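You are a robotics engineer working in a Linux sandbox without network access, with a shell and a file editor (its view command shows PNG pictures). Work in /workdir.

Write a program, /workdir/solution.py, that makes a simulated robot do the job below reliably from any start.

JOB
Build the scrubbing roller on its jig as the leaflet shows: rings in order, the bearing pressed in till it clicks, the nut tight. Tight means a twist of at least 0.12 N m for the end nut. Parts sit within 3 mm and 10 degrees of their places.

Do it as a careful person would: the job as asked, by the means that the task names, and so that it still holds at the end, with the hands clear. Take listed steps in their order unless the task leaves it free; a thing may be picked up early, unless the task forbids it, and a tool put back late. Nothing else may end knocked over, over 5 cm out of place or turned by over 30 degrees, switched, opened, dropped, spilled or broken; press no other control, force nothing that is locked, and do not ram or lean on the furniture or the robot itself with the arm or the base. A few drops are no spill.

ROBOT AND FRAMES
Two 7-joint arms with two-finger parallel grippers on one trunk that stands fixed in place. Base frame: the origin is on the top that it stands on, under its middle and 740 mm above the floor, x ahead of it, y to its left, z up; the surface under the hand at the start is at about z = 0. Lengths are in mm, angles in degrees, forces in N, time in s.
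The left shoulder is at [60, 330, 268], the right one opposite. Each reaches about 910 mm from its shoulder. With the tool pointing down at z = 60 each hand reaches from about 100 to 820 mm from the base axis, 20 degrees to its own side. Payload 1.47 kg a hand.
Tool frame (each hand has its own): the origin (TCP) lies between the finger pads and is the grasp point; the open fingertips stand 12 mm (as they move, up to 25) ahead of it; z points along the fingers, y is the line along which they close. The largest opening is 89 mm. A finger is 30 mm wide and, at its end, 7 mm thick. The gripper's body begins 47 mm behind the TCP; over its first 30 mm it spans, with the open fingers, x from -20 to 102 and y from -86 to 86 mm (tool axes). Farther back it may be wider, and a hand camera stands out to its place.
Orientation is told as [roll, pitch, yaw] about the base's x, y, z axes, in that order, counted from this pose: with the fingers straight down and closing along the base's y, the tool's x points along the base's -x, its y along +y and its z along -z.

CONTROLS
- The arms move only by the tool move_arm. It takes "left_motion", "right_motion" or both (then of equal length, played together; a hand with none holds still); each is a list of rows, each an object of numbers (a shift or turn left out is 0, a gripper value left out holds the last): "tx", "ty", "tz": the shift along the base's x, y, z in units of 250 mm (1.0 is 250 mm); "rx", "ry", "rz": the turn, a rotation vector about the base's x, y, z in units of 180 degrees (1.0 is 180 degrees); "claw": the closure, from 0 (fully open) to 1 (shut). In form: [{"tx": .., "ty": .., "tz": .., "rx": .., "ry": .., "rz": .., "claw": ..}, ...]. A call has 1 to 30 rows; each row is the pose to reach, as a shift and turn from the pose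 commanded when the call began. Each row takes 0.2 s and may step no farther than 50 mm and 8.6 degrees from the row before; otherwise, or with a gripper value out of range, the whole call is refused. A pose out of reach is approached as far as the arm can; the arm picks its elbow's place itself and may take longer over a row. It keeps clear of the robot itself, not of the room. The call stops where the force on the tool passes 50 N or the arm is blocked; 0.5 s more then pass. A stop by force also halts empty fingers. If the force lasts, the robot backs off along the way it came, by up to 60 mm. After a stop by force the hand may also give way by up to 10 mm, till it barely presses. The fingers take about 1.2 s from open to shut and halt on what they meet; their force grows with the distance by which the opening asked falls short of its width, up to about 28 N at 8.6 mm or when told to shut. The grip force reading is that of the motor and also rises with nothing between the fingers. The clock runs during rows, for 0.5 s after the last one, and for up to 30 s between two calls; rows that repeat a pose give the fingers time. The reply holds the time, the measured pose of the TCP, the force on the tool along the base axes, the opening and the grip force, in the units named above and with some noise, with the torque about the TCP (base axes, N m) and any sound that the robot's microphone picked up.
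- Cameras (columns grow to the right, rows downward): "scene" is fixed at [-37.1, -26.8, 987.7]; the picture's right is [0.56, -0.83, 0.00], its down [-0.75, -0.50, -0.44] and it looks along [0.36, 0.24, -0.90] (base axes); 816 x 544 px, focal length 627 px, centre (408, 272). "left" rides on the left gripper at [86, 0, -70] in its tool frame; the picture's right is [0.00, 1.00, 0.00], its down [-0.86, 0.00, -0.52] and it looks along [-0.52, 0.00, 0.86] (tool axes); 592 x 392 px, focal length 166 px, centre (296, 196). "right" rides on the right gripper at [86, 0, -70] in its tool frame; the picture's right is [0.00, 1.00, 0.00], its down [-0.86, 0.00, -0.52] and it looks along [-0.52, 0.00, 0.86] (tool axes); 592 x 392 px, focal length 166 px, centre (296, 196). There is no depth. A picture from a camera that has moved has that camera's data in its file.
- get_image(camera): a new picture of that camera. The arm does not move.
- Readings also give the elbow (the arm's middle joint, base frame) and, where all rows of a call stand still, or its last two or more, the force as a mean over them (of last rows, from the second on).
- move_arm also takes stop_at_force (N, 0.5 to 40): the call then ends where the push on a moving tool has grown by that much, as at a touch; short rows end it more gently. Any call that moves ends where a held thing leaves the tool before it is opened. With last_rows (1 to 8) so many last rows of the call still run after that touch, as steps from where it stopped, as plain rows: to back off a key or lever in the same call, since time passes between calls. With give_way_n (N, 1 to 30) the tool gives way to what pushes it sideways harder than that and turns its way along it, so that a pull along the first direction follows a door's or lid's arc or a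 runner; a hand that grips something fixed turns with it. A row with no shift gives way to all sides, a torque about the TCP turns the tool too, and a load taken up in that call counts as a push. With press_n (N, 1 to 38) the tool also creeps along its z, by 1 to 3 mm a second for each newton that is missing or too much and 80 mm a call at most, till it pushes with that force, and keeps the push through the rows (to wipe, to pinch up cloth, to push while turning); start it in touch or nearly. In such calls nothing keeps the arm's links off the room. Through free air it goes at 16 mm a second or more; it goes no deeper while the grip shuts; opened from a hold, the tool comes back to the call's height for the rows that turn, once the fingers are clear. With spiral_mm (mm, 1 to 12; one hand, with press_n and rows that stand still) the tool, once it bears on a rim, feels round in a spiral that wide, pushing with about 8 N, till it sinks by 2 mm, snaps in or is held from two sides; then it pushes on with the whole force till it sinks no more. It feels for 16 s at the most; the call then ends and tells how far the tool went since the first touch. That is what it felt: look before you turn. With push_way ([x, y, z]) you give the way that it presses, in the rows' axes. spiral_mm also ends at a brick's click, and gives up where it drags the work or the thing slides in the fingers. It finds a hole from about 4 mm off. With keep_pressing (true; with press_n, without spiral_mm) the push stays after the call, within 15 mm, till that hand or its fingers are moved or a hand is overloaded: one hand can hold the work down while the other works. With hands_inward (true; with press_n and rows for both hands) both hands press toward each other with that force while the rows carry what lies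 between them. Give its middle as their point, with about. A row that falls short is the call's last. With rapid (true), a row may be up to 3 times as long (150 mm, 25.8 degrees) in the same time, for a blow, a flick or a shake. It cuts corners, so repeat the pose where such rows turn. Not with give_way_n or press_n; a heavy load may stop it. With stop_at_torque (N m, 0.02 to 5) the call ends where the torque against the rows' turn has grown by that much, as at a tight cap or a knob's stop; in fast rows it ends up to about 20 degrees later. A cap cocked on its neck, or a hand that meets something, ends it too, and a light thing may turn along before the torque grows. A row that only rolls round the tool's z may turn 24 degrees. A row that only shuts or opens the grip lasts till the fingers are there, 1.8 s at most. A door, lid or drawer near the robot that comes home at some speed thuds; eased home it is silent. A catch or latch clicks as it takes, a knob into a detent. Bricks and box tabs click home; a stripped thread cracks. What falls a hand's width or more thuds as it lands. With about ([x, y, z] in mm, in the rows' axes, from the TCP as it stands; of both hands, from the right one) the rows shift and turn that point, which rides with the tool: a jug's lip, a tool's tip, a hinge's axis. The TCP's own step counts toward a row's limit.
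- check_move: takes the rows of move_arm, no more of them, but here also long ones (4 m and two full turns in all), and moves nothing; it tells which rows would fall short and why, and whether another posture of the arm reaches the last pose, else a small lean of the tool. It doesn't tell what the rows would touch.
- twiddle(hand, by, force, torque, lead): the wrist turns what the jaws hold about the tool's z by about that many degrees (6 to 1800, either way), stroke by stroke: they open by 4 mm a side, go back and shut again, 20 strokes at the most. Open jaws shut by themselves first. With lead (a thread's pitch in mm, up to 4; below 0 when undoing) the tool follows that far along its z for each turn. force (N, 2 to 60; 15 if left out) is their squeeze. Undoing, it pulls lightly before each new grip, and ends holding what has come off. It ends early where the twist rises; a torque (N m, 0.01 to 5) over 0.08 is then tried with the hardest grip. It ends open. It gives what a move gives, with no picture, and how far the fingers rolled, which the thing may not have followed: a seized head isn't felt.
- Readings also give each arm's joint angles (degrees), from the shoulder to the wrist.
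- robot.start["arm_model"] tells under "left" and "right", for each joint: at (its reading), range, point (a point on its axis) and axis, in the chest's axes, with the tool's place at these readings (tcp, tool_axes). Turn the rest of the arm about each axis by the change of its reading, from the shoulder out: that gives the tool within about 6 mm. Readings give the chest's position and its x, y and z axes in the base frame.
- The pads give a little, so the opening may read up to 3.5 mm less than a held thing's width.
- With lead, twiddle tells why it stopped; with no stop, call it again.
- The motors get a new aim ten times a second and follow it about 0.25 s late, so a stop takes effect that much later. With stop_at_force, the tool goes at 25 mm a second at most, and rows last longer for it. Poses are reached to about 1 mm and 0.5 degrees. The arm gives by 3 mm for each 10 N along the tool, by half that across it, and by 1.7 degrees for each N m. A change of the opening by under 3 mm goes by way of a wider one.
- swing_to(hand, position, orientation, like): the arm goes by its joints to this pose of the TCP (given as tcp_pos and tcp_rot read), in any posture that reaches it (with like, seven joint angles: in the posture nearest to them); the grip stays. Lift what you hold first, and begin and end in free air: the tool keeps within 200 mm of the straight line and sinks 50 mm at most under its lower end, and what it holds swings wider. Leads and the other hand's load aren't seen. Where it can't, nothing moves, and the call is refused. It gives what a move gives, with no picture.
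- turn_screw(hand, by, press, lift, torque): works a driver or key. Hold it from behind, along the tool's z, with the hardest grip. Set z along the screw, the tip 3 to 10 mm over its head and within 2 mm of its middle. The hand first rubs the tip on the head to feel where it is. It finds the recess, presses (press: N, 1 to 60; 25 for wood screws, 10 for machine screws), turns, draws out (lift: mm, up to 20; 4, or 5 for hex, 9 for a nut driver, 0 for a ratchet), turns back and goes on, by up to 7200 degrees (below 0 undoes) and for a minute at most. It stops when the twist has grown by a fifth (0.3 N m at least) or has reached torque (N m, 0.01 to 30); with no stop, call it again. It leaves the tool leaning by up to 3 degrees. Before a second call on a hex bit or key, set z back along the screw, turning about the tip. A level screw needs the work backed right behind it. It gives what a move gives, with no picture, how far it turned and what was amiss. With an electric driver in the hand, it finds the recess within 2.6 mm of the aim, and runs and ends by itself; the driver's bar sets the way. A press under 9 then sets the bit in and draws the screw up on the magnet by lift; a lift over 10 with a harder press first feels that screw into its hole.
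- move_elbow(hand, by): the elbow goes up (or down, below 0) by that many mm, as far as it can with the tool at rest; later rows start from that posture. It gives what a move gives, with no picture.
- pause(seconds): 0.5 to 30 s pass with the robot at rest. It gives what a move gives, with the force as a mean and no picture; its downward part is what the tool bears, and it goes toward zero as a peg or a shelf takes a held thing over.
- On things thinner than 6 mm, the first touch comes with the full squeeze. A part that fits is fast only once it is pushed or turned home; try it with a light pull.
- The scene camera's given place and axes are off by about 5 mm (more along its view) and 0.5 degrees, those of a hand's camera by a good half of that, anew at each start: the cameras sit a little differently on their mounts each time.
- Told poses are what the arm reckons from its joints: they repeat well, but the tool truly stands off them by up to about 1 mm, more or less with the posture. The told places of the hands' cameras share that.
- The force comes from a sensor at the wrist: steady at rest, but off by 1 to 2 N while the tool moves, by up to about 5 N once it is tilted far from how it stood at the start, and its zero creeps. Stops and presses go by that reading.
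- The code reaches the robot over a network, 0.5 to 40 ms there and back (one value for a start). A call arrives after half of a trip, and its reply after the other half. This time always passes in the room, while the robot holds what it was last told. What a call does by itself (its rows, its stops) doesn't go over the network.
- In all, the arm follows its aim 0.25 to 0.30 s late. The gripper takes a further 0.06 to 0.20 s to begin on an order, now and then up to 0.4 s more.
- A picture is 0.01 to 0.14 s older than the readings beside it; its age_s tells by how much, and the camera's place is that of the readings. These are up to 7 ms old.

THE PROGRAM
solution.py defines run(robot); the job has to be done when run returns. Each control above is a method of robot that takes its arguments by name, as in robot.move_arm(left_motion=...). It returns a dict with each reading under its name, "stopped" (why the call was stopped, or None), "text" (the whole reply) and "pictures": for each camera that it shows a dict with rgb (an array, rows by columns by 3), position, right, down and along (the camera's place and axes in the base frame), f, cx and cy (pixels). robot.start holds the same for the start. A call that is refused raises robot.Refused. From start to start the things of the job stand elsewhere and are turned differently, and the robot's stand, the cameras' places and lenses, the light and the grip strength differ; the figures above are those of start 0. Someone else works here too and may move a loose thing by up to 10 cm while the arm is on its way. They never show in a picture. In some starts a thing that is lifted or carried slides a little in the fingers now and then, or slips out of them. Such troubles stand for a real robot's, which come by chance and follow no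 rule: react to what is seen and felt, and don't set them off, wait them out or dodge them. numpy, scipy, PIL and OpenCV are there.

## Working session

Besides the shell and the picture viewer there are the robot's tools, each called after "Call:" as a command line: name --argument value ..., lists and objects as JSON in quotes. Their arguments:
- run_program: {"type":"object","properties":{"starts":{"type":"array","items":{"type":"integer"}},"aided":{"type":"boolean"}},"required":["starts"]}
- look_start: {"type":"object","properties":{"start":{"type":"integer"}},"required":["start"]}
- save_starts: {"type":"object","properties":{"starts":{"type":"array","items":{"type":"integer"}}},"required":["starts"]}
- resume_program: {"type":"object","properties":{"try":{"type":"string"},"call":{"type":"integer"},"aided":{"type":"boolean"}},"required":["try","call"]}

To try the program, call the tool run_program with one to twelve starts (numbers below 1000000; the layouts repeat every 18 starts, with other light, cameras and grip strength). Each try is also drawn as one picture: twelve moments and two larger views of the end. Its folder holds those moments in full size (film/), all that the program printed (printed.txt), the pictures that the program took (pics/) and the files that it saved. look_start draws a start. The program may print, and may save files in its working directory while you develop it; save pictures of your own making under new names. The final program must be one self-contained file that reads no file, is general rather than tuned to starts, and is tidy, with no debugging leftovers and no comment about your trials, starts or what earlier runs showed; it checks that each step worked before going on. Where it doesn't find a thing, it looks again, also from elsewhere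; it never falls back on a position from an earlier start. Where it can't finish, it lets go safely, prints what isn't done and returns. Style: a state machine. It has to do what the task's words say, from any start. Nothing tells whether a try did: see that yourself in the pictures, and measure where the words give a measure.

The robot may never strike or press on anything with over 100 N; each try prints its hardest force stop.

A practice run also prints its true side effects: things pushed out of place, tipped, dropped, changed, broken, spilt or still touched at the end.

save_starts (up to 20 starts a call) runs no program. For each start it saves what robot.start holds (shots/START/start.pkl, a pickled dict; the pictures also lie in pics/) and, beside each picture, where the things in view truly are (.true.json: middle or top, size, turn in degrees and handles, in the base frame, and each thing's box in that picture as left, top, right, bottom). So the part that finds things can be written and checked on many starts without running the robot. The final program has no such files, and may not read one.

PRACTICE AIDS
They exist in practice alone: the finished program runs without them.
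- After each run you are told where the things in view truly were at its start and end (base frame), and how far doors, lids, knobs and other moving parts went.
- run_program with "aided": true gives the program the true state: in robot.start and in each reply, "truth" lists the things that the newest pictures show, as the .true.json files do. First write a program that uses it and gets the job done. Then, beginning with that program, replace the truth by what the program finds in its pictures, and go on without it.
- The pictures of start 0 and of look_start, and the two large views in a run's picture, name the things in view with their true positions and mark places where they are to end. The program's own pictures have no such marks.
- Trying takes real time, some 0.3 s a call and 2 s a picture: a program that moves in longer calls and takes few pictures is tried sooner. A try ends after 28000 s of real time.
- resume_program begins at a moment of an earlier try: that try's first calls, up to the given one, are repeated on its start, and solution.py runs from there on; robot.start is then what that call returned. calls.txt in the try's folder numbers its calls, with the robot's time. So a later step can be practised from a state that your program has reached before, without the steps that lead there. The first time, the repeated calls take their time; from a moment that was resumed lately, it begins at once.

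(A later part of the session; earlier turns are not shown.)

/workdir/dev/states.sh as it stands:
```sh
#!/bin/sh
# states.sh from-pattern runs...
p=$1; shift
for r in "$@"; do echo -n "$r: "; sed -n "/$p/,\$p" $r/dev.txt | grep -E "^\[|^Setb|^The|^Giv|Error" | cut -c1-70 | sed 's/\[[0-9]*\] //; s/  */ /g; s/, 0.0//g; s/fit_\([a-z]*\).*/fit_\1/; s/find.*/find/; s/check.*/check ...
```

Call:
run_program --starts '[312,314,315,316,317,301]' --aided true

```text
start 312: the program ran to its end; ended at 253 s after 131 calls; force stops 0; side effects: none; picture: runs/040_start312/film.png
truly, at the start (base frame, mm): roller core middle [366.0, 66.0, 94.0], turned 26.0 degrees; climbing ring middle [150.0, 267.0, 8.0], turned 96.0 degrees; blue brush ring middle [200.0, 104.0, 9.0], turned -66.0 degrees; yellow brush ring middle [279.0, 307.0, 9.0], turned 61.0 degrees; blue brush ring middle [470.0, 156.0, 9.0], turned -121.0 degrees; blue brush ring middle [316.0, -166.0, 9.0], turned 125.0 degrees; yellow brush ring middle [475.0, -39.0, 9.0], turned 53.0 degrees; blue brush ring middle [245.0, 408.0, 9.0], turned -155.0 degrees; climbing ring middle [477.0, 361.0, 8.0], turned -118.0 degrees; end disc middle [387.0, 322.0, 8.0], turned 28.0 degrees; roller bearing middle [345.0, 476.0, 4.0], turned 124.0 degrees; end nut middle [457.0, 37.0, 8.0], turned -162.0 degrees; roller leaflet middle [664.0, 200.0, 133.0], turned -90.0 degrees; carton of skimmer baskets middle [655.0, -200.0, 70.0], turned -94.0 degrees; carton of backwash hose middle [655.0, 650.0, 40.0], turned -92.0 degrees
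truly, at the end (base frame, mm): roller core middle [350.0, 200.0, 108.0], turned 31.0 degrees; climbing ring middle [150.0, 267.0, 8.0], turned 96.0 degrees; blue brush ring middle [200.0, 104.0, 9.0], turned -66.0 degrees; yellow brush ring middle [279.0, 307.0, 9.0], turned 61.0 degrees; blue brush ring middle [470.0, 156.0, 9.0], turned -121.0 degrees; blue brush ring middle [316.0, -166.0, 9.0], turned 125.0 degrees; yellow brush ring middle [475.0, -39.0, 9.0], turned 53.0 degrees; blue brush ring middle [245.0, 408.0, 9.0], turned -155.0 degrees; climbing ring middle [477.0, 361.0, 8.0], turned -118.0 degrees; end disc middle [387.0, 322.0, 8.0], turned 28.0 degrees; roller bearing middle [345.0, 476.0, 4.0], turned 124.0 degrees; end nut middle [457.0, 37.0, 8.0], turned -162.0 degrees; roller leaflet middle [664.0, 200.0, 133.0], turned -90.0 degrees
Setback: KNOCKED.

start 314: the program ran to its end; ended at 321 s after 165 calls; force stops 0; side effects: none; picture: runs/040_start314/film.png
truly, at the start (base frame, mm): roller core middle [252.0, 93.0, 94.0], turned -102.0 degrees; climbing ring middle [455.0, 266.0, 8.0], turned -172.0 degrees; blue brush ring middle [156.0, 56.0, 9.0], turned 143.0 degrees; yellow brush ring middle [279.0, 362.0, 9.0], turned 10.0 degrees; blue brush ring middle [371.0, 349.0, 9.0], turned 107.0 degrees; blue brush ring middle [424.0, -223.0, 9.0], turned 134.0 degrees; yellow brush ring middle [395.0, -111.0, 9.0], turned 70.0 degrees; blue brush ring middle [316.0, 188.0, 9.0], turned -31.0 degrees; climbing ring middle [489.0, -20.0, 8.0], turned -19.0 degrees; end disc middle [401.0, 178.0, 8.0], turned 119.0 degrees; roller bearing middle [169.0, 193.0, 4.0], turned 95.0 degrees; end nut middle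 [491.0, 132.0, 8.0], turned -81.0 degrees; roller leaflet middle [664.0, 50.0, 133.0], turned -90.0 degrees; carton of skimmer baskets middle [655.0, -350.0, 70.0], turned -94.0 degrees
truly, at the end (base frame, mm): roller core middle [385.0, 85.0, 23.0], turned 53.0 degrees; climbing ring middle [455.0, 266.0, 8.0], turned -172.0 degrees; blue brush ring middle [156.0, 56.0, 9.0], turned 143.0 degrees; yellow brush ring middle [279.0, 362.0, 9.0], turned 10.0 degrees; blue brush ring middle [371.0, 349.0, 9.0], turned 107.0 degrees; blue brush ring middle [424.0, -223.0, 9.0], turned 134.0 degrees; yellow brush ring middle [395.0, -111.0, 9.0], turned 70.0 degrees; blue brush ring middle [316.0, 188.0, 9.0], turned -31.0 degrees; climbing ring middle [489.0, -20.0, 8.0], turned -19.0 degrees; end disc middle [401.0, 178.0, 8.0], turned 119.0 degrees; roller bearing middle [169.0, 193.0, 4.0], turned 95.0 degrees; end nut middle [491.0, 132.0, 8.0], turned -81.0 degrees; valve rotor middle [290.0, 740.0, 50.0], turned -60.0 degrees; thrust collar middle [235.0, 838.0, 4.0], turned -90.0 degrees; valve lid middle [459.0, 755.0, 28.0], turned -90.0 degrees
Setback: KNOCKED.
Setback: the fallen core is not under the hand.
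Setback: the fallen core is not under the hand.
Setback: no roller core is to be seen.
Setback: the fallen core is not under the hand.
Setback: no roller core is to be seen.

start 315: the program ran to its end; ended at 408 s after 222 calls; force stops 0; side effects: none; picture: runs/040_start315/film.png
truly, at the start (base frame, mm): roller core middle [441.0, -358.0, 94.0], turned 97.0 degrees; climbing ring middle [351.0, -388.0, 8.0], turned -70.0 degrees; blue brush ring middle [321.0, -563.0, 9.0], turned -68.0 degrees; yellow brush ring middle [210.0, 166.0, 9.0], turned -145.0 degrees; blue brush ring middle [345.0, 20.0, 9.0], turned -152.0 degrees; blue brush ring middle [228.0, -423.0, 9.0], turned -27.0 degrees; yellow brush ring middle [266.0, -97.0, 9.0], turned 71.0 degrees; blue brush ring middle [473.0, -229.0, 9.0], turned 149.0 degrees; climbing ring middle [196.0, -279.0, 8.0], turned 150.0 degrees; end disc middle [488.0, -44.0, 8.0], turned 20.0 degrees; roller bearing middle [442.0, -132.0, 4.0], turned 77.0 degrees; end nut middle [510.0, -367.0, 8.0], turned -67.0 degrees; roller leaflet middle [649.0, -190.0, 133.0], turned -89.0 degrees; carton of backwash hose middle [655.0, 250.0, 40.0], turned -92.0 degrees
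truly, at the end (base frame, mm): roller core middle [401.0, -239.0, 24.0], turned 11.0 degrees; climbing ring middle [351.0, -388.0, 8.0], turned -70.0 degrees; blue brush ring middle [321.0, -563.0, 9.0], turned -68.0 degrees; yellow brush ring middle [210.0, 166.0, 9.0], turned -145.0 degrees; blue brush ring middle [345.0, 20.0, 9.0], turned -152.0 degrees; blue brush ring middle [228.0, -423.0, 9.0], turned -27.0 degrees; yellow brush ring middle [266.0, -97.0, 9.0], turned 71.0 degrees; blue brush ring middle [473.0, -229.0, 9.0], turned 149.0 degrees; climbing ring middle [196.0, -279.0, 8.0], turned 150.0 degrees; end disc middle [488.0, -44.0, 8.0], turned 20.0 degrees; roller bearing middle [442.0, -132.0, 4.0], turned 77.0 degrees; end nut middle [510.0, -367.0, 8.0], turned -67.0 degrees; roller leaflet middle [649.0, -190.0, 133.0], turned -89.0 degrees; thrust collar middle [235.0, 588.0, 4.0], turned -90.0 degrees; spider gasket middle [275.0, 695.0, 9.0], turned -70.0 degrees; valve rotor middle [290.0, 490.0, 50.0], turned -60.0 degrees
Setback: KNOCKED.
Setback: the roller core is no longer where it was.
Setback: the roller core is no longer where it was.
Setback: the roller core is not under the hand.
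Setback: the roller core is not under the hand.
Setback: the roller core is not under the hand.

start 316: the program ran to its end; ended at 227 s after 119 calls; force stops 0; side effects: none; picture: runs/040_start316/film.png
truly, at the start (base frame, mm): roller core middle [488.0, 21.0, 94.0], turned -69.0 degrees; climbing ring middle [402.0, 467.0, 8.0], turned 125.0 degrees; blue brush ring middle [222.0, 229.0, 9.0], turned -99.0 degrees; yellow brush ring middle [413.0, 278.0, 9.0], turned -163.0 degrees; blue brush ring middle [201.0, 376.0, 9.0], turned 116.0 degrees; blue brush ring middle [381.0, -5.0, 9.0], turned 9.0 degrees; yellow brush ring middle [473.0, -122.0, 9.0], turned -44.0 degrees; climbing ring middle [153.0, -19.0, 8.0], turned 135.0 degrees; end disc middle [501.0, 447.0, 8.0], turned 169.0 degrees; roller bearing middle [521.0, 291.0, 4.0], turned -56.0 degrees; end nut middle [511.0, 182.0, 8.0], turned -142.0 degrees; roller leaflet middle [664.0, 200.0, 133.0], turned -90.0 degrees; carton of skimmer baskets middle [655.0, -200.0, 70.0], turned -94.0 degrees
truly, at the end (base frame, mm): roller core middle [350.0, 200.0, 108.0], turned -89.0 degrees; climbing ring middle [402.0, 467.0, 8.0], turned 125.0 degrees; blue brush ring middle [222.0, 229.0, 9.0], turned -99.0 degrees; yellow brush ring middle [413.0, 278.0, 9.0], turned -163.0 degrees; blue brush ring middle [201.0, 376.0, 9.0], turned 116.0 degrees; blue brush ring middle [381.0, -5.0, 9.0], turned 9.0 degrees; yellow brush ring middle [473.0, -122.0, 9.0], turned -44.0 degrees; blue brush ring middle [103.0, 515.0, 9.0], turned 99.0 degrees; climbing ring middle [153.0, -19.0, 8.0], turned 135.0 degrees; end disc middle [501.0, 447.0, 8.0], turned 169.0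 degrees; roller bearing middle [521.0, 291.0, 4.0], turned -56.0 degrees; end nut middle [511.0, 182.0, 8.0], turned -142.0 degrees; roller leaflet middle [664.0, 200.0, 133.0], turned -90.0 degrees
Setback: KNOCKED.

start 317: the program ran to its end; ended at 165 s after 92 calls; force stops 0; side effects: none; picture: runs/040_start317/film.png
truly, at the start (base frame, mm): roller core middle [469.0, -243.0, 94.0], turned 95.0 degrees; climbing ring middle [133.0, -135.0, 8.0], turned -102.0 degrees; blue brush ring middle [457.0, -598.0, 9.0], turned -16.0 degrees; yellow brush ring middle [506.0, -24.0, 9.0], turned 16.0 degrees; blue brush ring middle [142.0, -26.0, 9.0], turned 58.0 degrees; blue brush ring middle [207.0, -431.0, 9.0], turned -62.0 degrees; yellow brush ring middle [116.0, -524.0, 9.0], turned -81.0 degrees; blue brush ring middle [183.0, -254.0, 9.0], turned 55.0 degrees; climbing ring middle [295.0, -185.0, 8.0], turned 127.0 degrees; end disc middle [229.0, -345.0, 8.0], turned 116.0 degrees; roller bearing middle [425.0, -408.0, 4.0], turned -72.0 degrees; end nut middle [306.0, -382.0, 8.0], turned 146.0 degrees; roller leaflet middle [634.0, -320.0, 133.0], turned -88.0 degrees; carton of backwash hose middle [655.0, 150.0, 40.0], turned -92.0 degrees
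truly, at the end (base frame, mm): roller core middle [350.0, -300.0, 108.0], turned -149.0 degrees; climbing ring middle [133.0, -135.0, 8.0], turned -102.0 degrees; blue brush ring middle [457.0, -598.0, 9.0], turned -16.0 degrees; yellow brush ring middle [506.0, -24.0, 9.0], turned 16.0 degrees; blue brush ring middle [142.0, -26.0, 9.0], turned 58.0 degrees; blue brush ring middle [207.0, -431.0, 9.0], turned -62.0 degrees; yellow brush ring middle [116.0, -524.0, 9.0], turned -81.0 degrees; blue brush ring middle [183.0, -254.0, 9.0], turned 55.0 degrees; climbing ring middle [295.0, -185.0, 8.0], turned 127.0 degrees; end disc middle [229.0, -345.0, 8.0], turned 116.0 degrees; roller bearing middle [425.0, -408.0, 4.0], turned -72.0 degrees; end nut middle [306.0, -382.0, 8.0], turned 146.0 degrees; roller leaflet middle [634.0, -320.0, 133.0], turned -88.0 degrees
Setback: KNOCKED.

start 301: the program ran to its end; ended at 221 s after 113 calls; force stops 0; side effects: none; picture: runs/040_start301/film.png
truly, at the start (base frame, mm): roller core middle [390.0, -350.0, 94.0], turned -41.0 degrees; climbing ring middle [251.0, -262.0, 8.0], turned 68.0 degrees; blue brush ring middle [154.0, -17.0, 9.0], turned -60.0 degrees; yellow brush ring middle [242.0, 108.0, 9.0], turned 53.0 degrees; blue brush ring middle [420.0, -17.0, 9.0], turned 35.0 degrees; blue brush ring middle [502.0, -435.0, 9.0], turned 17.0 degrees; yellow brush ring middle [153.0, -261.0, 9.0], turned -60.0 degrees; blue brush ring middle [276.0, -87.0, 9.0], turned 135.0 degrees; climbing ring middle [160.0, -147.0, 8.0], turned 18.0 degrees; end disc middle [251.0, 9.0, 8.0], turned -159.0 degrees; roller bearing middle [522.0, 12.0, 4.0], turned -77.0 degrees; end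 nut middle [299.0, -481.0, 8.0], turned 20.0 degrees; roller leaflet middle [665.0, -196.0, 133.0], turned -91.0 degrees; carton of skimmer baskets middle [655.0, -600.0, 70.0], turned -94.0 degrees; carton of backwash hose middle [655.0, 250.0, 40.0], turned -92.0 degrees
truly, at the end (base frame, mm): roller core middle [350.0, -200.0, 108.0], turned 33.0 degrees; climbing ring middle [251.0, -262.0, 8.0], turned 68.0 degrees; blue brush ring middle [154.0, -17.0, 9.0], turned -60.0 degrees; yellow brush ring middle [242.0, 108.0, 9.0], turned 53.0 degrees; blue brush ring middle [420.0, -17.0, 9.0], turned 35.0 degrees; blue brush ring middle [502.0, -435.0, 9.0], turned 17.0 degrees; yellow brush ring middle [153.0, -261.0, 9.0], turned -60.0 degrees; blue brush ring middle [276.0, -87.0, 9.0], turned 135.0 degrees; climbing ring middle [160.0, -147.0, 8.0], turned 18.0 degrees; end disc middle [251.0, 9.0, 8.0], turned -159.0 degrees; roller bearing middle [522.0, 12.0, 4.0], turned -77.0 degrees; end nut middle [299.0, -481.0, 8.0], turned 20.0 degrees; roller leaflet middle [665.0, -196.0, 133.0], turned -91.0 degrees; valve lid middle [459.0, 505.0, 28.0], turned -90.0 degrees
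Setback: KNOCKED.
```

```bash
cd /workdir && dev/states.sh KNOCKED runs/040_*
```

```text
runs/040_start301: Setback: KNOCKED.;recover ;find;search ;raise_core [442.7, -174.3, 76.0] ;grope ;set_aside ;approach [440.0, -340.3] ;approach [445.0, -317.8] ;close_in ;take [445.6, -317.6, 52.0] ;carry ;line_up ;fit_core;check;The roller core is in place.;
runs/040_start312: Setback: KNOCKED.;recover ;find;search ;raise_core [283.1, 231.1, 114.0] ;grope ;set_aside ;approach [280.0, 20.8] ;approach [267.5, 53.3] ;close_in ;take [267.9, 52.3, 2.0] ;carry ;line_up ;fit_core;check;The roller core is in place.;
runs/040_start314: Setback: KNOCKED.;recover ;find;search ;raise_core [429.4, 53.1, 322.0] ;Setback: the fallen core is not under the hand.;recover ;find;search ;raise_core [429.4, 53.1, 322.0] ;Setback: the fallen core is not under the hand.;recover ;find;search ;Setback: no roller core is to be seen.;recover ;find;search ;raise_core [423.2, 74.9, 324.0] ;Setback: the fallen core is not under the hand.;recover ;find;search ;Setback: no roller core is to be seen.;
runs/040_start315: Setback: KNOCKED.;recover ;find;search ;choose ;approach [420.0, -310.2] ;Setback: the roller core is no longer where it was.;recover ;find;search ;choose ;approach [420.0, -310.2] ;Setback: the roller core is no longer where it was.;recover ;find;search ;choose ;approach [420.0, -310.2] ;close_in ;Setback: the roller core is not under the hand.;recover ;find;search ;choose ;approach [420.0, -310.2] ;close_in ;Setback: the roller core is not under the hand.;recover ;find;search ;choose ;approach [420.0, -310.2] ;close_in ;Setback: the roller core is not under the hand.;
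runs/040_start316: Setback: KNOCKED.;recover ;find;search ;raise_core [400.6, 165.1, 118.0] ;grope ;set_aside ;approach [260.0, 58.9] ;approach [237.5, 88.9] ;close_in ;take [239.9, 87.7, 30.0] ;carry ;line_up ;fit_core;check;The roller core is in place.;
runs/040_start317: Setback: KNOCKED.;recover ;find;search ;raise_core [458.0, -419.3, 270.0] ;grope ;set_aside ;approach [400.0, -499.3] ;approach [400.0, -519.3] ;close_in ;take [400.8, -519.7, 7.0] ;carry ;line_up ;fit_core;check;The roller core is in place.;
```

```bash
cd /workdir && cat build.sh && wc -l src/*.py && cat src/a_head.py src/z_dev.py
```

```text
#!/bin/sh
cd /workdir
python - "$1" <<'P'
import sys
fs=['a_head','b_arm','c_eye','d_job']+(['z_dev'] if sys.argv[1]=='dev' else [])
open('solution.py','w').write('\n\n\n'.join(open(f'src/{f}.py').read().strip('\n') for f in fs)+'\n')
P
python -m py_compile solution.py && wc -l solution.py
  111 src/a_head.py
  251 src/b_arm.py
  432 src/c_eye.py
   27 src/c_truth.py
  696 src/d_job.py
   78 src/z_dev.py
 1595 total
"""Builds the scrubbing roller on its jig.

The core goes on the jig's peg; eight rings, the end disc and the bearing go on
the core; the bearing is pressed till it clicks and the end nut is turned tight.
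Lengths are in mm and angles in degrees, in the base frame unless said otherwise.
"""
import contextlib
import functools
import itertools
import math
from typing import NamedTuple

import cv2
import numpy as np
from scipy import ndimage, optimize
from scipy.spatial.transform import Rotation


# ---------------------------------------------------------------- the parts

class Kind(NamedTuple):
    name: str
    colour: str
    radius: float
    height: float
    width: float  # between the jaws
    hold: float   # height of the TCP over the part's foot


CORE = Kind("roller core", "dark", 27.0, 188.0, 14.0, 155.0)
FALLEN_CORE = Kind("roller core", "dark", 8.0, 18.0, 14.0, 26.5)  # the piece of its shaft by which it is raised
WHITE = Kind("climbing ring", "white", 29.0, 16.0, 57.5, 23.0)
BLUE = Kind("blue brush ring", "blue", 28.5, 18.0, 56.5, 23.0)
YELLOW = Kind("yellow brush ring", "yellow", 28.5, 18.0, 56.5, 23.0)
DISC = Kind("end disc", "dark", 22.5, 16.0, 44.0, 24.5)
BEARING = Kind("roller bearing", "grey", 13.0, 8.0, 26.0, 26.0)
NUT = Kind("end nut", "red", 14.0, 15.0, 27.0, 26.0)
RINGS = (WHITE, BLUE, YELLOW)

# The round edges (radius, height over the foot) by which each part is measured.
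CIRCLES = {CORE: ((24.0, 20.0),),
           WHITE: ((13.6, 16.0), (29.0, 16.0)),
           BLUE: ((15.6, 18.0),),
           YELLOW: ((15.6, 18.0),),
           DISC: ((5.4, 10.5), (13.9, 16.0), (17.6, 16.0), (22.3, 8.0)),
           BEARING: ((5.2, 8.0), (7.4, 8.0), (10.8, 8.0), (13.0, 8.0)),
           NUT: ((4.0, 15.0), (6.0, 15.0), (13.4, 15.0))}
FLIPPED_CIRCLES = {DISC: ((7.5, 15.5), (22.3, 16.0)),
                   NUT: ((4.0, 15.0), (6.0, 15.0), (13.4, 13.0))}

# The least likeness by colour and by edges at which a patch in a far picture counts as a part.
LEAST_LIKENESS = {CORE: (0.68, 0.17), WHITE: (0.5, 0.25), BLUE: (0.5, 0.15), YELLOW: (0.5, 0.25),
                  DISC: (0.68, 0.22), BEARING: (0.9, 0.2), NUT: (0.5, 0.2)}

# The least match of edges at which a part counts as being on the jig when only a picture tells.
SURE_MATCH = {WHITE: 0.28, BLUE: 0.33, YELLOW: 0.33, DISC: 0.33, BEARING: 0.48, NUT: 0.42}

# The leaflet's order, with the height at which each part's foot ends.
STEPS = ((CORE, 14.0), (WHITE, 34.0), (BLUE, 50.0), (YELLOW, 68.0), (BLUE, 86.0),
         (BLUE, 104.0), (YELLOW, 122.0), (BLUE, 140.0), (WHITE, 158.0),
         (DISC, 174.0), (BEARING, 184.5), (NUT, 194.0))

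PLATE_HALF, PLATE_TOP, PEG_TOP = 45.0, 14.0, 28.0
GEAR_HEIGHT = 20.0
FALLEN_SLOPE, FALLEN_HOLD = 7.8, 145.0  # a fallen core's slope, and how far from its foot it is taken
HEX_END, SHAFT_TIP = 178.5, 202.0  # of the core on the jig
LOWEST_HOLD = 136.0  # of a held ring's foot; any lower, and the shaft would meet the palm
NUT_PITCH, NUT_TORQUE = 1.25, 0.2
LEAD_ANGLE = 1.5  # rings go on turned ahead, since tightening drags the roller back in its play
KIT_RADIUS = 540.0  # what lies farther from the jig belongs to other work

FULL_GAP = 88.8
TRAVEL_Z = 258.0
CAMERA_PLACE = (86.0, 0.0, -70.0)  # in the tool frame
CAMERA_PLAY = (3.0, 3.0, 6.0, 0.3, 0.3, 0.3)  # how far a hand's camera is apt to sit off: shift and turn
WRIST_BACK, WRIST_OFFSET, WRIST_RADIUS = 247.0, 76.0, 63.0
TOOL_DOWN = np.diag([-1.0, 1.0, -1.0])
PLAIN_JOINTS = (0, -30, 0, 130, 0, 80, 0)  # the hand straight ahead of its shoulder, the elbow up
LEANS = (0, 14, -14, 22, -22, 30, -30)
QUARTER_TURN = (-62, 28)  # the leans at which a part is taken and laid down to turn it on its side
MAX_TRIES, MAX_STATES = 8, 80  # for one part
LOOKOUTS = ((480, -20), (330, -50), (480, -55), (330, 20), (480, 25), (330, 60))  # distance, azimuth


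class Setback(Exception):
    """A step went wrong in a way that another try may mend."""


class Spot(NamedTuple):
    """Where a part is: its foot's middle, and the angle of a corner of its hexagon."""
    kind: Kind
    x: float
    y: float
    z: float = 0.0
    angle: float = 0.0
    flipped: bool = False

    @property
    def xy(self):
        return np.array([self.x, self.y])


def wrap(angle, period=360.0):
    return (angle + period / 2) % period - period / 2


def heading(angle):
    angle = np.radians(angle)
    return np.stack([np.cos(angle), np.sin(angle)], axis=-1)




# ---- development logging
import json as _json, time as _time
class _Spy:
    def __init__(s,robot): s.r=robot; s.start=robot.start; s.Refused=robot.Refused; s.log=[]; s.state=''; s.last=robot.start; s.job=None; s.t0=_time.time()
    def __getattr__(s,n):
        f=getattr(s.r,n)
        def g(**k):
            if _time.time()-s.t0>LIMIT: raise RuntimeError('wall clock guard')
            j=s.job; key=[a for a in k if a.endswith('_motion')]
            hit=n=='move_arm' and j.arm.load and 'claw' not in k[key[0]][0] and s.faults.get(j.step)
            if hit and s.state.startswith(hit[0]):
                if hit[1]>0: s.faults[j.step]=(hit[0],hit[1]-1,hit[2]); hit=None
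            else: hit=None
            if hit:
                del s.faults[j.step]; rows=k[key[0]]; k[key[0]]=rows[:max(1,int(len(rows)*hit[2]))]
                f(**k); f(**{key[0]:[{'claw':1-(j.arm.load.width+9)/88.8}]}); r=dict(f(**{key[0]:[{'claw':1.0}]})); r['stopped']='left the tool'
                print('    FAULT injected',hit,flush=True)
            else: r=f(**k)
            if n=='get_image':
                c=k['camera']
                j=s.job; a=j.arm
                e=dict(cam=c,state=s.state,step=j.step,truth=r.get('truth'),tcp=s.last.get(c+'_tcp_pos'),rot=s.last.get(c+'_tcp_rot'),gap=s.last.get(c+'_finger_gap'),load=a.load.name if a.load else None,t=s.last['time_s'],jig=None if j.jig is None else list(map(float,j.jig[1:])),target=None if j.target is None else list(map(float,j.target[1:])))
                s.log.append(e)
                x=''
                if a.load and r.get('truth'):
                    p,A=a.measured()
                    x=[(np.round(A.T@(np.array(t['centre'])-p),1).tolist(),t['tilt'],round(wrap(t['yaw']-e['rot'][2],60))) for t in r['truth'] if t['name']==a.load.name and math.dist(t['centre'],p)<90]
                print(f"    pic#{len(s.log)-1} {c}",x)
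            elif n=='check_move':
                if 'fall short' in r['text']: print('    check:',r['text'][:260])
            else:
                s.last=r; side=k.get('hand') or ('left' if 'left_motion' in k else 'right' if 'right_motion' in k else s.job.arm.side)
                ex=[l[:110] for l in r['text'].split('\n') if not l.startswith(('left','right','chest','time_s','stops so','hardest'))]
                o={a:b for a,b in k.items() if 'motion' not in a and a!='hand'}
                print(f"    {r['time_s']:.0f} {side[0]}",r[side+'_tcp_pos'],r[side+'_tcp_rot'],'F',r[side+'_ft_force'],'gap',r[side+'_finger_gap'],'J3',round(r[side+'_joint angles'][2]),n if n in('swing_to','move_elbow') else '',o or '',ex or '')
            return r
        return g
def _stand(job):
    arm=job.arm; kind=job.kind; sp=job.target; yaw=arm.azimuth(sp.xy)
    yaw=arm.pose.yaw
    g=Pose(*sp.xy,kind.height/2+9,yaw,-50); g=g.at(x=g.x-8*g.axes[0,2],y=g.y-8*g.axes[1,2],z=max(g.z+8,27))
    arm.rise(); arm.go(g.at(z=150)); arm.feel(g); arm.grip(0); arm.go(g.at(z=150)); arm.go(g.at(z=150,lean=32)); arm.feel(g.at(z=15,lean=32),step=3)
    arm.grip(open_gap(kind)); arm.feel(arm.pose.raised(80)); arm.go(arm.pose.at(z=TRAVEL_Z,lean=0)); job.forget(sp)
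    raise Setback('STOOD it up')
def run(robot):
    import sys; out=sys.stdout; sys.stdout=open('dev.txt','w',buffering=1)
    try: _run(robot)
    finally:
        sys.stdout=out
        L=[l[:90] for l in open('dev.txt') if l.startswith(('Setb','Giv','The roller is'))]; print(''.join(L[-12:]))
def _run(robot):
    spy=_Spy(robot); job=spy.job=Job(spy); t0=_time.time()
    import random,os; R=random.Random(str(robot.start['left_tcp_pos'])+str(robot.start['right_tcp_pos'])); print(os.getcwd())
    spy.faults={i:R.choice([('carry',0,R.random()),('carry',1,R.random()),('carry',1,1.0),('fit',0,1.0),('fit',1,R.random()*0.5)]) for i in range(12) if R.random()<FAULT_P[i]}
    if 11 in spy.faults and spy.faults[11][0]=='fit': spy.faults[11]=('start',0,1.0)
    print(spy.faults)
    for name in [n for n in vars(Job) if n in STATES]:
        def w(name=name,f=getattr(job,name)):
            if job.step>=STOP_STEP or job.tries>=STOP_TRIES: return None
            if name=='find' and job.step and job.states==0+1 and EXTRA:
                spy.state='inspect'; job.step-=1; job.arm.look(); job.step+=1
            if name=='take' and job.step in STAND and not job.grasp.lean and 330<job.arm.distance(job.target.xy)<520 and job.room(job.grasp,80,job.target)>15:
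                STAND.remove(job.step); print('STAND'); _stand(job)
            if name=='take' and job.step==0 and KNOCK:
                KNOCK.pop(); print('KNOCK'); a=job.arm; a.rise(); a.grip(0); d=heading(R.uniform(0,360) if R.random()<0.5 else math.degrees(math.atan2(*(job.jig.xy-job.target.xy)[::-1]))+R.uniform(-15,15)); p=Pose(*(job.target.xy-45*d),175,a.pose.yaw)
                a.go(p.at(z=TRAVEL_Z)); a.go(p); a.go(Pose(*(job.target.xy+70*d),175,p.yaw),12); a.rise(); a.grip(44); job.forget(job.target); raise Setback('KNOCKED')
            if name=='take' and job.step in FLIP and not job.grasp.lean:
                print('FLIP'); spy.state='flip'; nxt=Job.turn_over(job)
                if nxt==job.approach: FLIP.remove(job.step)
                return nxt
            spy.state=name; print(f"[{job.step}] {name}", job.kind.name if name=='find' else '', np.round(job.target[1:6],1).tolist() if name in('approach','take','raise_core') and job.target else np.round([*job.held[1:],*job.axis],1).tolist() if name.startswith(('fit','start')) else '', f'(real {_time.time()-t0:.0f}s)' if name in('check','finish') else ''); return f()
        setattr(job,name,w)
    try: job.run()
    finally: _json.dump(spy.log,open('log.json','w'))
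LIMIT=9000; EXTRA=False; FAULT_P=[0]*12; STAND=[]; FLIP=[]; KNOCK=[]; STOP_STEP=99; STOP_TRIES=99
STATES='raise_core turn_over study tip_over choose grope survey calibrate find search approach close_in take set_aside carry line_up fit_core fit_ring fit_disc fit_bearing press_bearing start_nut tighten check recover finish regrip inspect let_go'.split()
```

```bash
cd /workdir && cat src/c_eye.py
```

```text
# ---------------------------------------------------------------- seeing

class View:
    """A picture and the pose of its camera, mended by the camera's known error."""

    def __init__(self, picture, error, on_hand):
        self.rgb = np.asarray(picture["rgb"], np.float32)
        self.on_hand = on_hand
        self.focal = picture["f"]
        self.centre = np.array([picture["cx"], picture["cy"]]) - 0.5
        self.told_position = np.array(picture["position"], float)
        self.told_axes = np.array([picture["right"], picture["down"], picture["along"]], float).T
        self.mend(error)

    def mend(self, error):
        """The error is a shift and a turn (rotation vector) in the camera's own axes."""
        self.position = self.told_position + self.told_axes @ error[:3]
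        self.axes = self.told_axes @ Rotation.from_rotvec(error[3:], degrees=True).as_matrix()

    def pixels(self, points):
        local = (points - self.position) @ self.axes
        return self.centre + self.focal * local[..., :2] / np.maximum(local[..., 2:], 1.0)

    def on_level(self, pixels, z):
        """Where the rays of the pixels meet a level plane."""
        rays = np.column_stack([(pixels - self.centre) / self.focal, np.ones(len(pixels))]) @ self.axes.T
        return self.position[:2] + rays[:, :2] * (z - self.position[2]) / rays[:, 2:]

    def azimuth(self, xy):
        return math.degrees(math.atan2(xy[1] - self.position[1], xy[0] - self.position[0]))

    def sample(self, image, points):
        """An image's values at a two-dimensional array of points; 0 outside the picture."""
        return cv2.remap(image, self.pixels(points).astype(np.float32), None, cv2.INTER_LINEAR)

    def covers(self, points):
        return self.sample(np.ones(self.rgb.shape[:2], np.float32), points)

    def smooth(self):
        return cv2.GaussianBlur(self.rgb, (0, 0), 0.7)

    def mat_tint(self, tint):
        """The tint of the mat: of what is greenish on the table under warm or cool light, the least red."""
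        grid = level_grid((80, 520), (-700, 700), 8, 0)
        table = self.sample(tint, grid)[self.covers(grid) > 0.99]
        table = table[0.6 * table[:, 0] + table[:, 1] < -0.08]
        if not len(table):
            return np.zeros(3)
        near = table[:, 0] <= np.percentile(table[:, 0], 30)
        for _ in range(2):
            distances = np.linalg.norm(table[:, :2] - np.median(table[near, :2], axis=0), axis=1)
            near = distances < distances.min() + 0.06
        return np.median(table[near], axis=0)

    def colours(self):
        """Masks by colour, judged against the mat so that light and cast drop out."""
        logs = np.log(self.smooth + 3)
        tint = np.dstack([logs[..., 0] - logs[..., 1], logs[..., 2] - logs[..., 1], logs[..., 1]])
        red, blue, light = np.moveaxis(tint - self.mat_tint(tint), 2, 0)
        mat = (np.hypot(red, blue) < 0.08) & (light > -0.75) & (light < 0.4)
        grey = ~mat & (np.abs(red - 0.12) < 0.25) & (np.abs(blue - 0.15) < 0.25)
        masks = {"mat": mat, "grey": grey,
                 "white": grey & (light > 0.25),
                 "dark": (grey & (light < 0.05)) | (light < -1.2),
                 "blue": (red < -0.1) & (blue > 0.3),
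                 "yellow": (red < 0.6) & (blue < -0.35),
                 "red": (red > 0.55) & (blue > -0.45)}
        return {name: mask.astype(np.float32) for name, mask in masks.items()}


def level_grid(xs, ys, step, z):
    x, y = np.meshgrid(np.arange(*xs, step), np.arange(*ys, step), indexing="ij")
    return np.dstack([x, y, np.full(x.shape, z)]).astype(float)


def ring_mean(image, inner, outer, step):
    """At each cell, the image's mean over a ring round it."""
    span = np.arange(-math.ceil(outer / step), math.ceil(outer / step) + 1) * step
    radius = np.hypot(span[:, None], span)
    kernel = ((radius >= inner) & (radius <= outer)).astype(np.float32)
    return cv2.filter2D(image, -1, kernel / kernel.sum(), borderType=cv2.BORDER_CONSTANT)


# ---- edges: each is an array of rows (x, y, z, normal x, normal y) about a thing's foot

def circle(radius, z, count=48):
    normals = heading(np.arange(count) * 360 / count)
    return np.column_stack([radius * normals, np.full(count, z), normals])


def polygon(sides, inradius, z, angle, spread):
    """Points along the sides of a regular polygon whose first side faces this angle."""
    return np.array([[*(inradius * heading(a) + t * heading(a + 90)), z, *heading(a)]
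                     for a in angle + np.arange(sides) * 360 / sides for t in spread])


def shaft_lines(view, spot, radius, low, high):
    """The two sides of a length of the upright core, as the camera sees them."""
    across = heading(view.azimuth(spot.xy) + 90)
    return np.array([[*(side * radius * across), z, *across]
                     for side in (-1, 1) for z in np.linspace(low, high, 14)])


def shaft_corners(view, spot, angle):
    """The corners of the hexagonal shaft that the camera can see."""
    across = heading(view.azimuth(spot.xy) + 90)
    return np.array([[*(8.0 * heading(corner)), z, *across] for corner in angle + np.arange(0, 360, 60)
                     if abs(wrap(corner - view.azimuth(spot.xy))) > 60 for z in np.linspace(90, 160, 15)])


def hex_bore(kind, angle):
    along = np.linspace(-3.2, 3.2, 6)
    return np.vstack([polygon(6, 7.2, kind.height - 1, angle + 30, along),
                      polygon(6, 8.4, kind.height, angle + 30, 1.2 * along)])


def outline(view, spot):
    """The edges of a part that do not depend on how it is turned."""
    edges = [circle(radius, z) for radius, z in (FLIPPED_CIRCLES if spot.flipped else CIRCLES)[spot.kind]]
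    if spot.kind is CORE:
        edges.append(shaft_lines(view, spot, 7.6, 45, 160))
    if spot.kind in RINGS:
        edges.append(circle(7.5, spot.kind.height - 1))
    return np.vstack(edges)


def edge_match(view, edges, places):
    """For each place, how clearly the picture shows these edges there (0 to 1)."""
    reach = 0.7 * math.dist(view.position, places[0] + edges[:, :3].mean(axis=0)) / view.focal
    points = places[:, None] + edges[:, :3]
    contrasts = []
    for way in (edges[:, 3:], edges[:, :2:-1] * [-1, 1]):
        step = reach * np.column_stack([way, np.zeros(len(way))])
        ahead, behind = view.sample(view.smooth, points + step), view.sample(view.smooth, points - step)
        contrasts.append(np.linalg.norm(ahead - behind, axis=2) / np.sqrt((ahead + behind).sum(axis=2) + 30))
    across = np.maximum(contrasts[0] - contrasts[1], 0)
    return (across / (across + 1.0)).mean(axis=1)


def best_place(view, edges, place, reach):
    """The place within reach, on the same level, at which the edges match best; and the match."""
    for step, span in ((1.0, reach), (0.2, 1.0)):
        places = place + level_grid((-span, span + step / 2), (-span, span + step / 2), step, 0).reshape(-1, 3)
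        matches = edge_match(view, edges, places)
        place = places[matches.argmax()]
    return place, matches.max()


def best_angle(view, edges_at, place, angles):
    matches = [edge_match(view, edges_at(angle), place[None])[0] for angle in angles]
    return float(angles[np.argmax(matches)])


# ---- the jig

def plate_edges(angle, count=17):
    return polygon(4, PLATE_HALF, PLATE_TOP, angle, np.linspace(-41, 41, count))


def find_jig(view):
    """The grey square plate with mat all round it. The angle is that of a flat of its peg."""
    step = 3.0
    grid = level_grid((120, 560), (-620, 620), step, PLATE_TOP)
    plate, mat = (view.sample(view.colours[name], grid) for name in ("grey", "mat"))
    score = ring_mean(plate, 14, 42, step) ** 2 * ring_mean(mat, 64, 80, step)
    found = []
    for _ in range(3):
        place = grid[np.unravel_index(score.argmax(), score.shape)] * [1, 1, 0]
        score[np.linalg.norm(grid[..., :2] - place[:2], axis=2) < 60] = 0
        near = place + level_grid((-8, 9), (-8, 9), 2, 0).reshape(-1, 3)
        angle = max(range(-45, 45, 3), key=lambda a: edge_match(view, plate_edges(a), near).max())
        found.append((*best_place(view, plate_edges(angle), place, 10), angle))
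    place, match, angle = max(found, key=lambda item: item[1])
    if match < 0.35:
        return None
    return Spot(None, *place, max(angle, angle + 90, key=lambda a: lug_share([view], Spot(None, *place, a))))


def lugs(jig):
    """The middles of the four lugs that hold the jig down; the peg's corners point to their sides."""
    along, across = heading(jig.angle), heading(jig.angle + 90)
    return [jig.xy + x * along + y * across for x in (-27.5, 27.5) for y in (-54.5, 54.5)]


def lug_share(views, jig):
    """How much of the lugs shows where this turn of the jig would have them."""
    points = np.array([[[*(lug + side * heading(jig.angle)), 4.0] for lug in lugs(jig) for side in (-6, -5, 5, 6)]])
    return np.mean([view.sample(view.colours["grey"], points) for view in views])


def plate_edge_pixels(view, jig, reach):
    """Where the picture has the plate's upper edges, and which side each point belongs to."""
    edges = plate_edges(jig.angle, 28)
    outward = np.column_stack([edges[:, 3:], np.zeros(len(edges))])
    offsets = np.arange(-reach - 1, reach + 1.01, 0.1)
    points = (edges[:, :3] + [jig.x, jig.y, 0])[:, None] + offsets[:, None] * outward[:, None]
    profile = view.sample(view.smooth, points).mean(axis=2)
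    fall = -ndimage.gaussian_filter1d(profile, 5, axis=1, order=1)[:, 10:-10]
    best = fall.argmax(axis=1)
    good = (best > 0) & (best < fall.shape[1] - 1) & (fall.max(axis=1) > 0.4)
    return view.pixels(points[np.arange(len(edges)), best + 10])[good], np.repeat(np.arange(4), 28)[good]


def fit_camera(views, jig):
    """A hand camera's error and the jig's place, from views of the plate from several sides."""
    def misfit(values, scale):
        error, xy, angle, glare = values[:6], values[6:8], values[8], values[9]
        parts = [0.8 * error / CAMERA_PLAY, [3 * glare]]
        for view, (pixels, sides) in zip(views, seen):
            view.mend(error)
            size = math.dist(view.position, (*xy, PLATE_TOP)) / view.focal
            out = ((view.on_level(pixels, PLATE_TOP) - xy) * heading(angle + 90 * sides)).sum(axis=1)
            off = (out - PLATE_HALF) / size - glare
            parts.append(scale * np.arcsinh(off / scale))  # stray edge points count little
        return np.concatenate(parts)

    seen = []
    for view in views:
        place, _ = best_place(view, plate_edges(jig.angle), np.array([jig.x, jig.y, 0.0]), 14)
        seen.append(plate_edge_pixels(view, jig._replace(x=place[0], y=place[1]), 3.0))
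    values = np.array([0, 0, 0, 0, 0, 0, jig.x, jig.y, jig.angle, 0], float)
    for scale in (1.0, 0.3, 0.2):
        values = optimize.least_squares(misfit, values, args=(scale,)).x
        spread = np.median(np.abs(misfit(values, scale)))
        jig = Spot(None, values[6], values[7], 0.0, values[8])
        seen = [plate_edge_pixels(view, jig, 2.0) for view in views]
    if spread > 0.3 or sum(len(sides) for _, sides in seen) < 150:
        raise Setback("the views of the jig do not agree")
    return values[:6], max(jig, jig._replace(angle=jig.angle + 90), key=lambda spot: lug_share(views, spot))


class Walls:
    """What stands behind the jig (leaflet, cartons), as one block from where the mat ends."""
    STEP, HEIGHT = 4.0, 150.0

    def __init__(self, views, jig):
        grid = level_grid((jig.x + 70, 900), (-1000, 1000), self.STEP, 0)
        self.corner = grid[0, 0, :2]
        mat = np.any([cv2.medianBlur(view.sample(view.colours["mat"], grid), 5) > 0.5 for view in views], axis=0)
        unseen = np.all([view.covers(grid) < 1 for view in views], axis=0)
        taken = (~mat & ~(unseen & (grid[..., 0] < jig.x + 200))).astype(np.uint8)
        large = cv2.morphologyEx(taken, cv2.MORPH_OPEN, cv2.getStructuringElement(cv2.MORPH_ELLIPSE, (21, 21)))
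        taken &= cv2.dilate(large, np.ones((7, 7)))  # gives the corners back
        self.map = self.STEP * (ndimage.distance_transform_edt(1 - taken) - ndimage.distance_transform_edt(taken))

    def distance(self, points):
        cells = (points[:, :2] - self.corner) / self.STEP
        level = ndimage.map_coordinates(self.map, cells.T, order=1, mode="nearest")
        return np.maximum(level + self.STEP * np.maximum(-cells[:, 0], 0), points[:, 2] - self.HEIGHT)


# ---- the parts

def behind_stack(view, grid, jig, top):
    """The cells of a level grid that the parts on the jig hide from the camera."""
    hidden = np.zeros(grid.shape[:2], bool)
    for z in np.linspace(PLATE_TOP, SHAFT_TIP + 8, 14) if top > PLATE_TOP else ():
        scale = (view.position[2] - grid[0, 0, 2]) / (view.position[2] - z)
        middle = view.position[:2] + scale * (jig.xy - view.position[:2])
        hidden |= np.linalg.norm(grid[..., :2] - middle, axis=2) < scale * (34 if z < top + 15 else 14)
    return hidden


def part_scores(view, jig, top):
    """A level grid, and for each kind how well colour and size at each cell fit it, with mat all round."""
    step = 2.5
    span = (-40, 640), (jig.y - KIT_RADIUS, jig.y + KIT_RADIUS)
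    grid = level_grid(*span, step, 11)
    masks = {name: view.sample(mask, grid) for name, mask in view.colours.items()}
    hidden = behind_stack(view, grid, jig, top)
    for name, mask in masks.items():
        mask[hidden] = name == "mat"
    from_jig = np.linalg.norm(grid[..., :2] - jig.xy, axis=2)
    masks["clear"] = np.maximum(masks["mat"], from_jig < 68)

    def share(name, inner, outer, low=0.0, high=1.0):
        return np.clip((ring_mean(masks[name], inner, outer, step) - low) / (high - low), 0, 1)

    shaft = np.mean([view.sample(view.colours["grey"], level_grid(*span, step, z))
                     for z in range(60, 170, 25)], axis=0)
    shaft = cv2.dilate(shaft, np.ones((3, 3)))
    free = share("clear", 36, 46, 0.1, 0.7)
    scores = {
        BLUE: share("blue", 9, 26) * free,
        YELLOW: share("yellow", 9, 26) * free,
        WHITE: share("white", 17, 26) * share("dark", 0, 11, 0, 0.7) * free,
        NUT: share("red", 6, 12, 0, 0.8) * share("clear", 20, 30, 0.1, 0.6),
        BEARING: share("grey", 5, 12) * share("mat", 17, 26, 0.3, 0.85),
        DISC: share("dark", 7, 20) * share("clear", 26, 33, 0.2, 0.85) * (1 - 0.25 * shaft),
        CORE: share("dark", 10, 26) * share("clear", 33, 43, 0.3, 0.75) * (0.3 + 0.7 * shaft) * (top <= PLATE_TOP),
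    }
    if view.on_hand:  # the dark fingers stand in the picture's lower half
        for kind in (DISC, CORE):
            scores[kind] *= view.pixels(grid)[..., 1] < view.centre[1]
    along, across = (np.abs((grid[..., :2] - jig.xy) @ heading(jig.angle + turn)) for turn in (0, 90))
    scores[BEARING] *= (along > PLATE_HALF + 8) | (across > PLATE_HALF + 23)  # or it is a corner or a lug
    scores[WHITE] *= np.maximum(along, across) > PLATE_HALF + 5
    in_range = ((np.linalg.norm(grid[..., :2] - view.position[:2], axis=2) < 1.25 * view.position[2])
                & (ring_mean(view.covers(grid), 0, 34, step) > 0.97)
                & (from_jig > 40) & (from_jig < KIT_RADIUS) & (np.linalg.norm(grid[..., :2], axis=2) > 70))
    return grid, {kind: score * in_range for kind, score in scores.items()}


def find_parts(view, jig, top):
    """The loose parts that a picture shows: patches of the right colour and size that have the right edges."""
    grid, scores = part_scores(view, jig, top)
    found = []
    for kind, score in scores.items():
        least_score, least_match = LEAST_LIKENESS[kind]
        while score.max() > least_score:
            spot = Spot(kind, *grid[np.unravel_index(score.argmax(), score.shape)][:2])
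            _, match = best_place(view, outline(view, spot), np.array(spot[1:4]), 7)
            if match > least_match:
                found.append((score.max() + match, spot))
            score[np.linalg.norm(grid[..., :2] - spot.xy, axis=2) < kind.radius + 12] = 0
    spots = []
    for _, spot in sorted(found, key=lambda item: -item[0]):
        if all(math.dist(spot.xy, other.xy) > max(spot.kind.radius, other.kind.radius) + 8 for other in spots):
            spots.append(spot)
    return spots


def shows_bare_mat(view, spot):
    points = np.array(spot[1:4]) + circle(0.6 * spot.kind.radius, min(spot.kind.height, GEAR_HEIGHT))[:, :3]
    return view.sample(view.colours["mat"], points[None]).mean() > 0.9


def measure_part(view, spot, reach):
    """The exact place, angle and side of a part near a spot, from a close picture; None if it is not there."""
    def fit(flipped):
        return best_place(view, outline(view, spot._replace(flipped=flipped)), np.array(spot[1:4], float), reach)

    flipped = spot.kind in FLIPPED_CIRCLES and bool(fit(True)[1] > fit(False)[1] + 0.015)
    place, match = fit(flipped)
    if match < (0.32 if spot.kind is not CORE else 0.29 if spot.z else 0.21):
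        return None
    spot = Spot(spot.kind, *place, flipped=flipped)
    angles = np.arange(0, 60, 1.0)
    if spot.kind in RINGS:
        return spot._replace(angle=best_angle(view, lambda a: hex_bore(spot.kind, a), place, angles))
    if spot.kind is CORE:
        place, _ = best_place(view, shaft_lines(view, spot, 7.6, 90, 160), place, 0)
        return spot._replace(angle=best_angle(view, lambda a: shaft_corners(view, spot, a), place, angles))
    return spot


def find_on_rim(view, spot, reach):
    """The parts near a spot that stand on their rims, seen from above; the angle is that of the axis."""
    kind = spot.kind
    grid = level_grid((spot.x - reach, spot.x + reach), (spot.y - reach, spot.y + reach), 1.0, kind.radius)
    labels, _ = ndimage.label(view.sample(view.colours[kind.colour], grid) > 0.5)
    found = []
    for label in np.flatnonzero(np.bincount(labels.ravel()) > kind.radius * kind.height):
        cells = grid[labels == label][:, :2]
        spreads, ways = np.linalg.eigh(np.cov(cells.T))
        thickness, length = np.sqrt(12 * spreads)
        if 1.4 * kind.radius < length < 2.5 * kind.radius and thickness < 0.75 * length:
            found.append(Spot(kind, *cells.mean(axis=0), angle=math.degrees(math.atan2(ways[1, 0], ways[0, 0]))))
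    return found


def find_fallen_core(view, jig):
    """Where to take a core that lies on the mat, with the angle from its foot to its tip; None if none shows."""
    step = 3.0
    grid = level_grid((-40, 640), (jig.y - KIT_RADIUS, jig.y + KIT_RADIUS), step, CORE.radius)
    mat, grey, white, dark = (view.colours[name] for name in ("mat", "grey", "white", "dark"))
    likeness = ring_mean(view.sample(dark, grid), 0, 9, step) * ring_mean(view.sample(mat + white, grid), 38, 48, step)
    gears = grid.reshape(-1, 3)[np.argsort(-likeness, axis=None)[:600]]
    slope, angles, shaft = math.tan(math.radians(FALLEN_SLOPE)), np.arange(0, 360, 2.0), range(45, 160, 16)

    def share(mask, alongs, acrosses):
        """For each angle and each place of the gear, the mask's mean at these points along and across the core."""
        return np.array([view.sample(mask, gears[:, None] + [
            [*(along * heading(angle) + across * heading(angle + 90)), -along * slope]
            for along in alongs for across in acrosses]).mean(axis=1) for angle in angles])

    on_mat = share(grey, shaft, (-4, 0, 4)) * share((1 - grey + mat) / 2, shaft, (-16, 16))
    on_plate = 0.8 * share(grey - white, shaft, (-4, 0, 4)) * share(mat + white, shaft, (-16, 16))
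    scores = share(dark, (-6, 0, 6), range(-21, 22, 7)) * np.maximum(on_mat, on_plate)
    scores *= np.abs(wrap(angles[:, None] - [view.azimuth(gear) for gear in gears])) > 25  # or it may be standing
    turn, gear = np.unravel_index(scores.argmax(), scores.shape)
    if scores.max() < 0.7:
        return None
    hold = gears[gear, :2] + (FALLEN_HOLD - GEAR_HEIGHT / 2) * heading(angles[turn])
    return Spot(FALLEN_CORE, *hold, angle=angles[turn])


# ---- what is on the jig

def tip_edges(view, spot):
    """The edges of the core's upper end: the thread and the journal under it."""
    return np.vstack([circle(3.6, CORE.height), shaft_lines(view, spot, 4.0, 180, 187),
                      shaft_lines(view, spot, 5.0, 168, 178)])


def find_tip(view, peg):
    """Where the tip of the core on the jig is, on its level; the peg's place if it does not show."""
    place, match = best_place(view, tip_edges(view, peg), np.array([*peg.xy, PLATE_TOP]), 2)
    return place[:2] if match > 0.3 else peg.xy


def brush_match(view, kind, places):
    """For each place, how well the ragged far outline of a brush ring there shows in its colour."""
    far = heading(view.azimuth(places[0]) + np.r_[-75:-14:4, 15:76:4])

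    def cover(radii):
        points = np.array([[*(radius * way), kind.height] for radius in radii for way in far])
        return view.sample(view.colours[kind.colour], places[:, None] + points).mean(axis=1)

    return cover(np.arange(19.0, 26.0)) - cover(np.arange(27.0, 34.0))


def jig_matches(view, kind, peg, seat):
    """Heights on the jig's axis, and how well such a part shows with its foot at each."""
    edges = outline(view, Spot(kind, *peg.xy))
    lowest = seat - (24 if kind in RINGS else 3)  # far enough down to tell a ring from the one before
    heights = np.arange(lowest, SHAFT_TIP + 4, 0.5)
    across = np.append(heading(view.azimuth(peg.xy) + 90), 0)
    axis = np.array([[*peg.xy, z] for z in heights])
    matches = np.max([edge_match(view, edges, axis + shift * across) for shift in np.arange(-2, 2.1, 0.5)], axis=0)
    if kind in (BLUE, YELLOW):
        matches = 0.7 * matches + 0.5 * brush_match(view, kind, axis)
    return heights, matches


def height_on_jig(view, kind, peg, seat, least_match):
    """The height of the foot of such a part on the jig's axis, at its seat or above; None if there is none."""
    heights, matches = jig_matches(view, kind, peg, seat)
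    foot = heights[matches.argmax()]
    return foot if matches.max() > least_match and foot > seat - 9 else None
```

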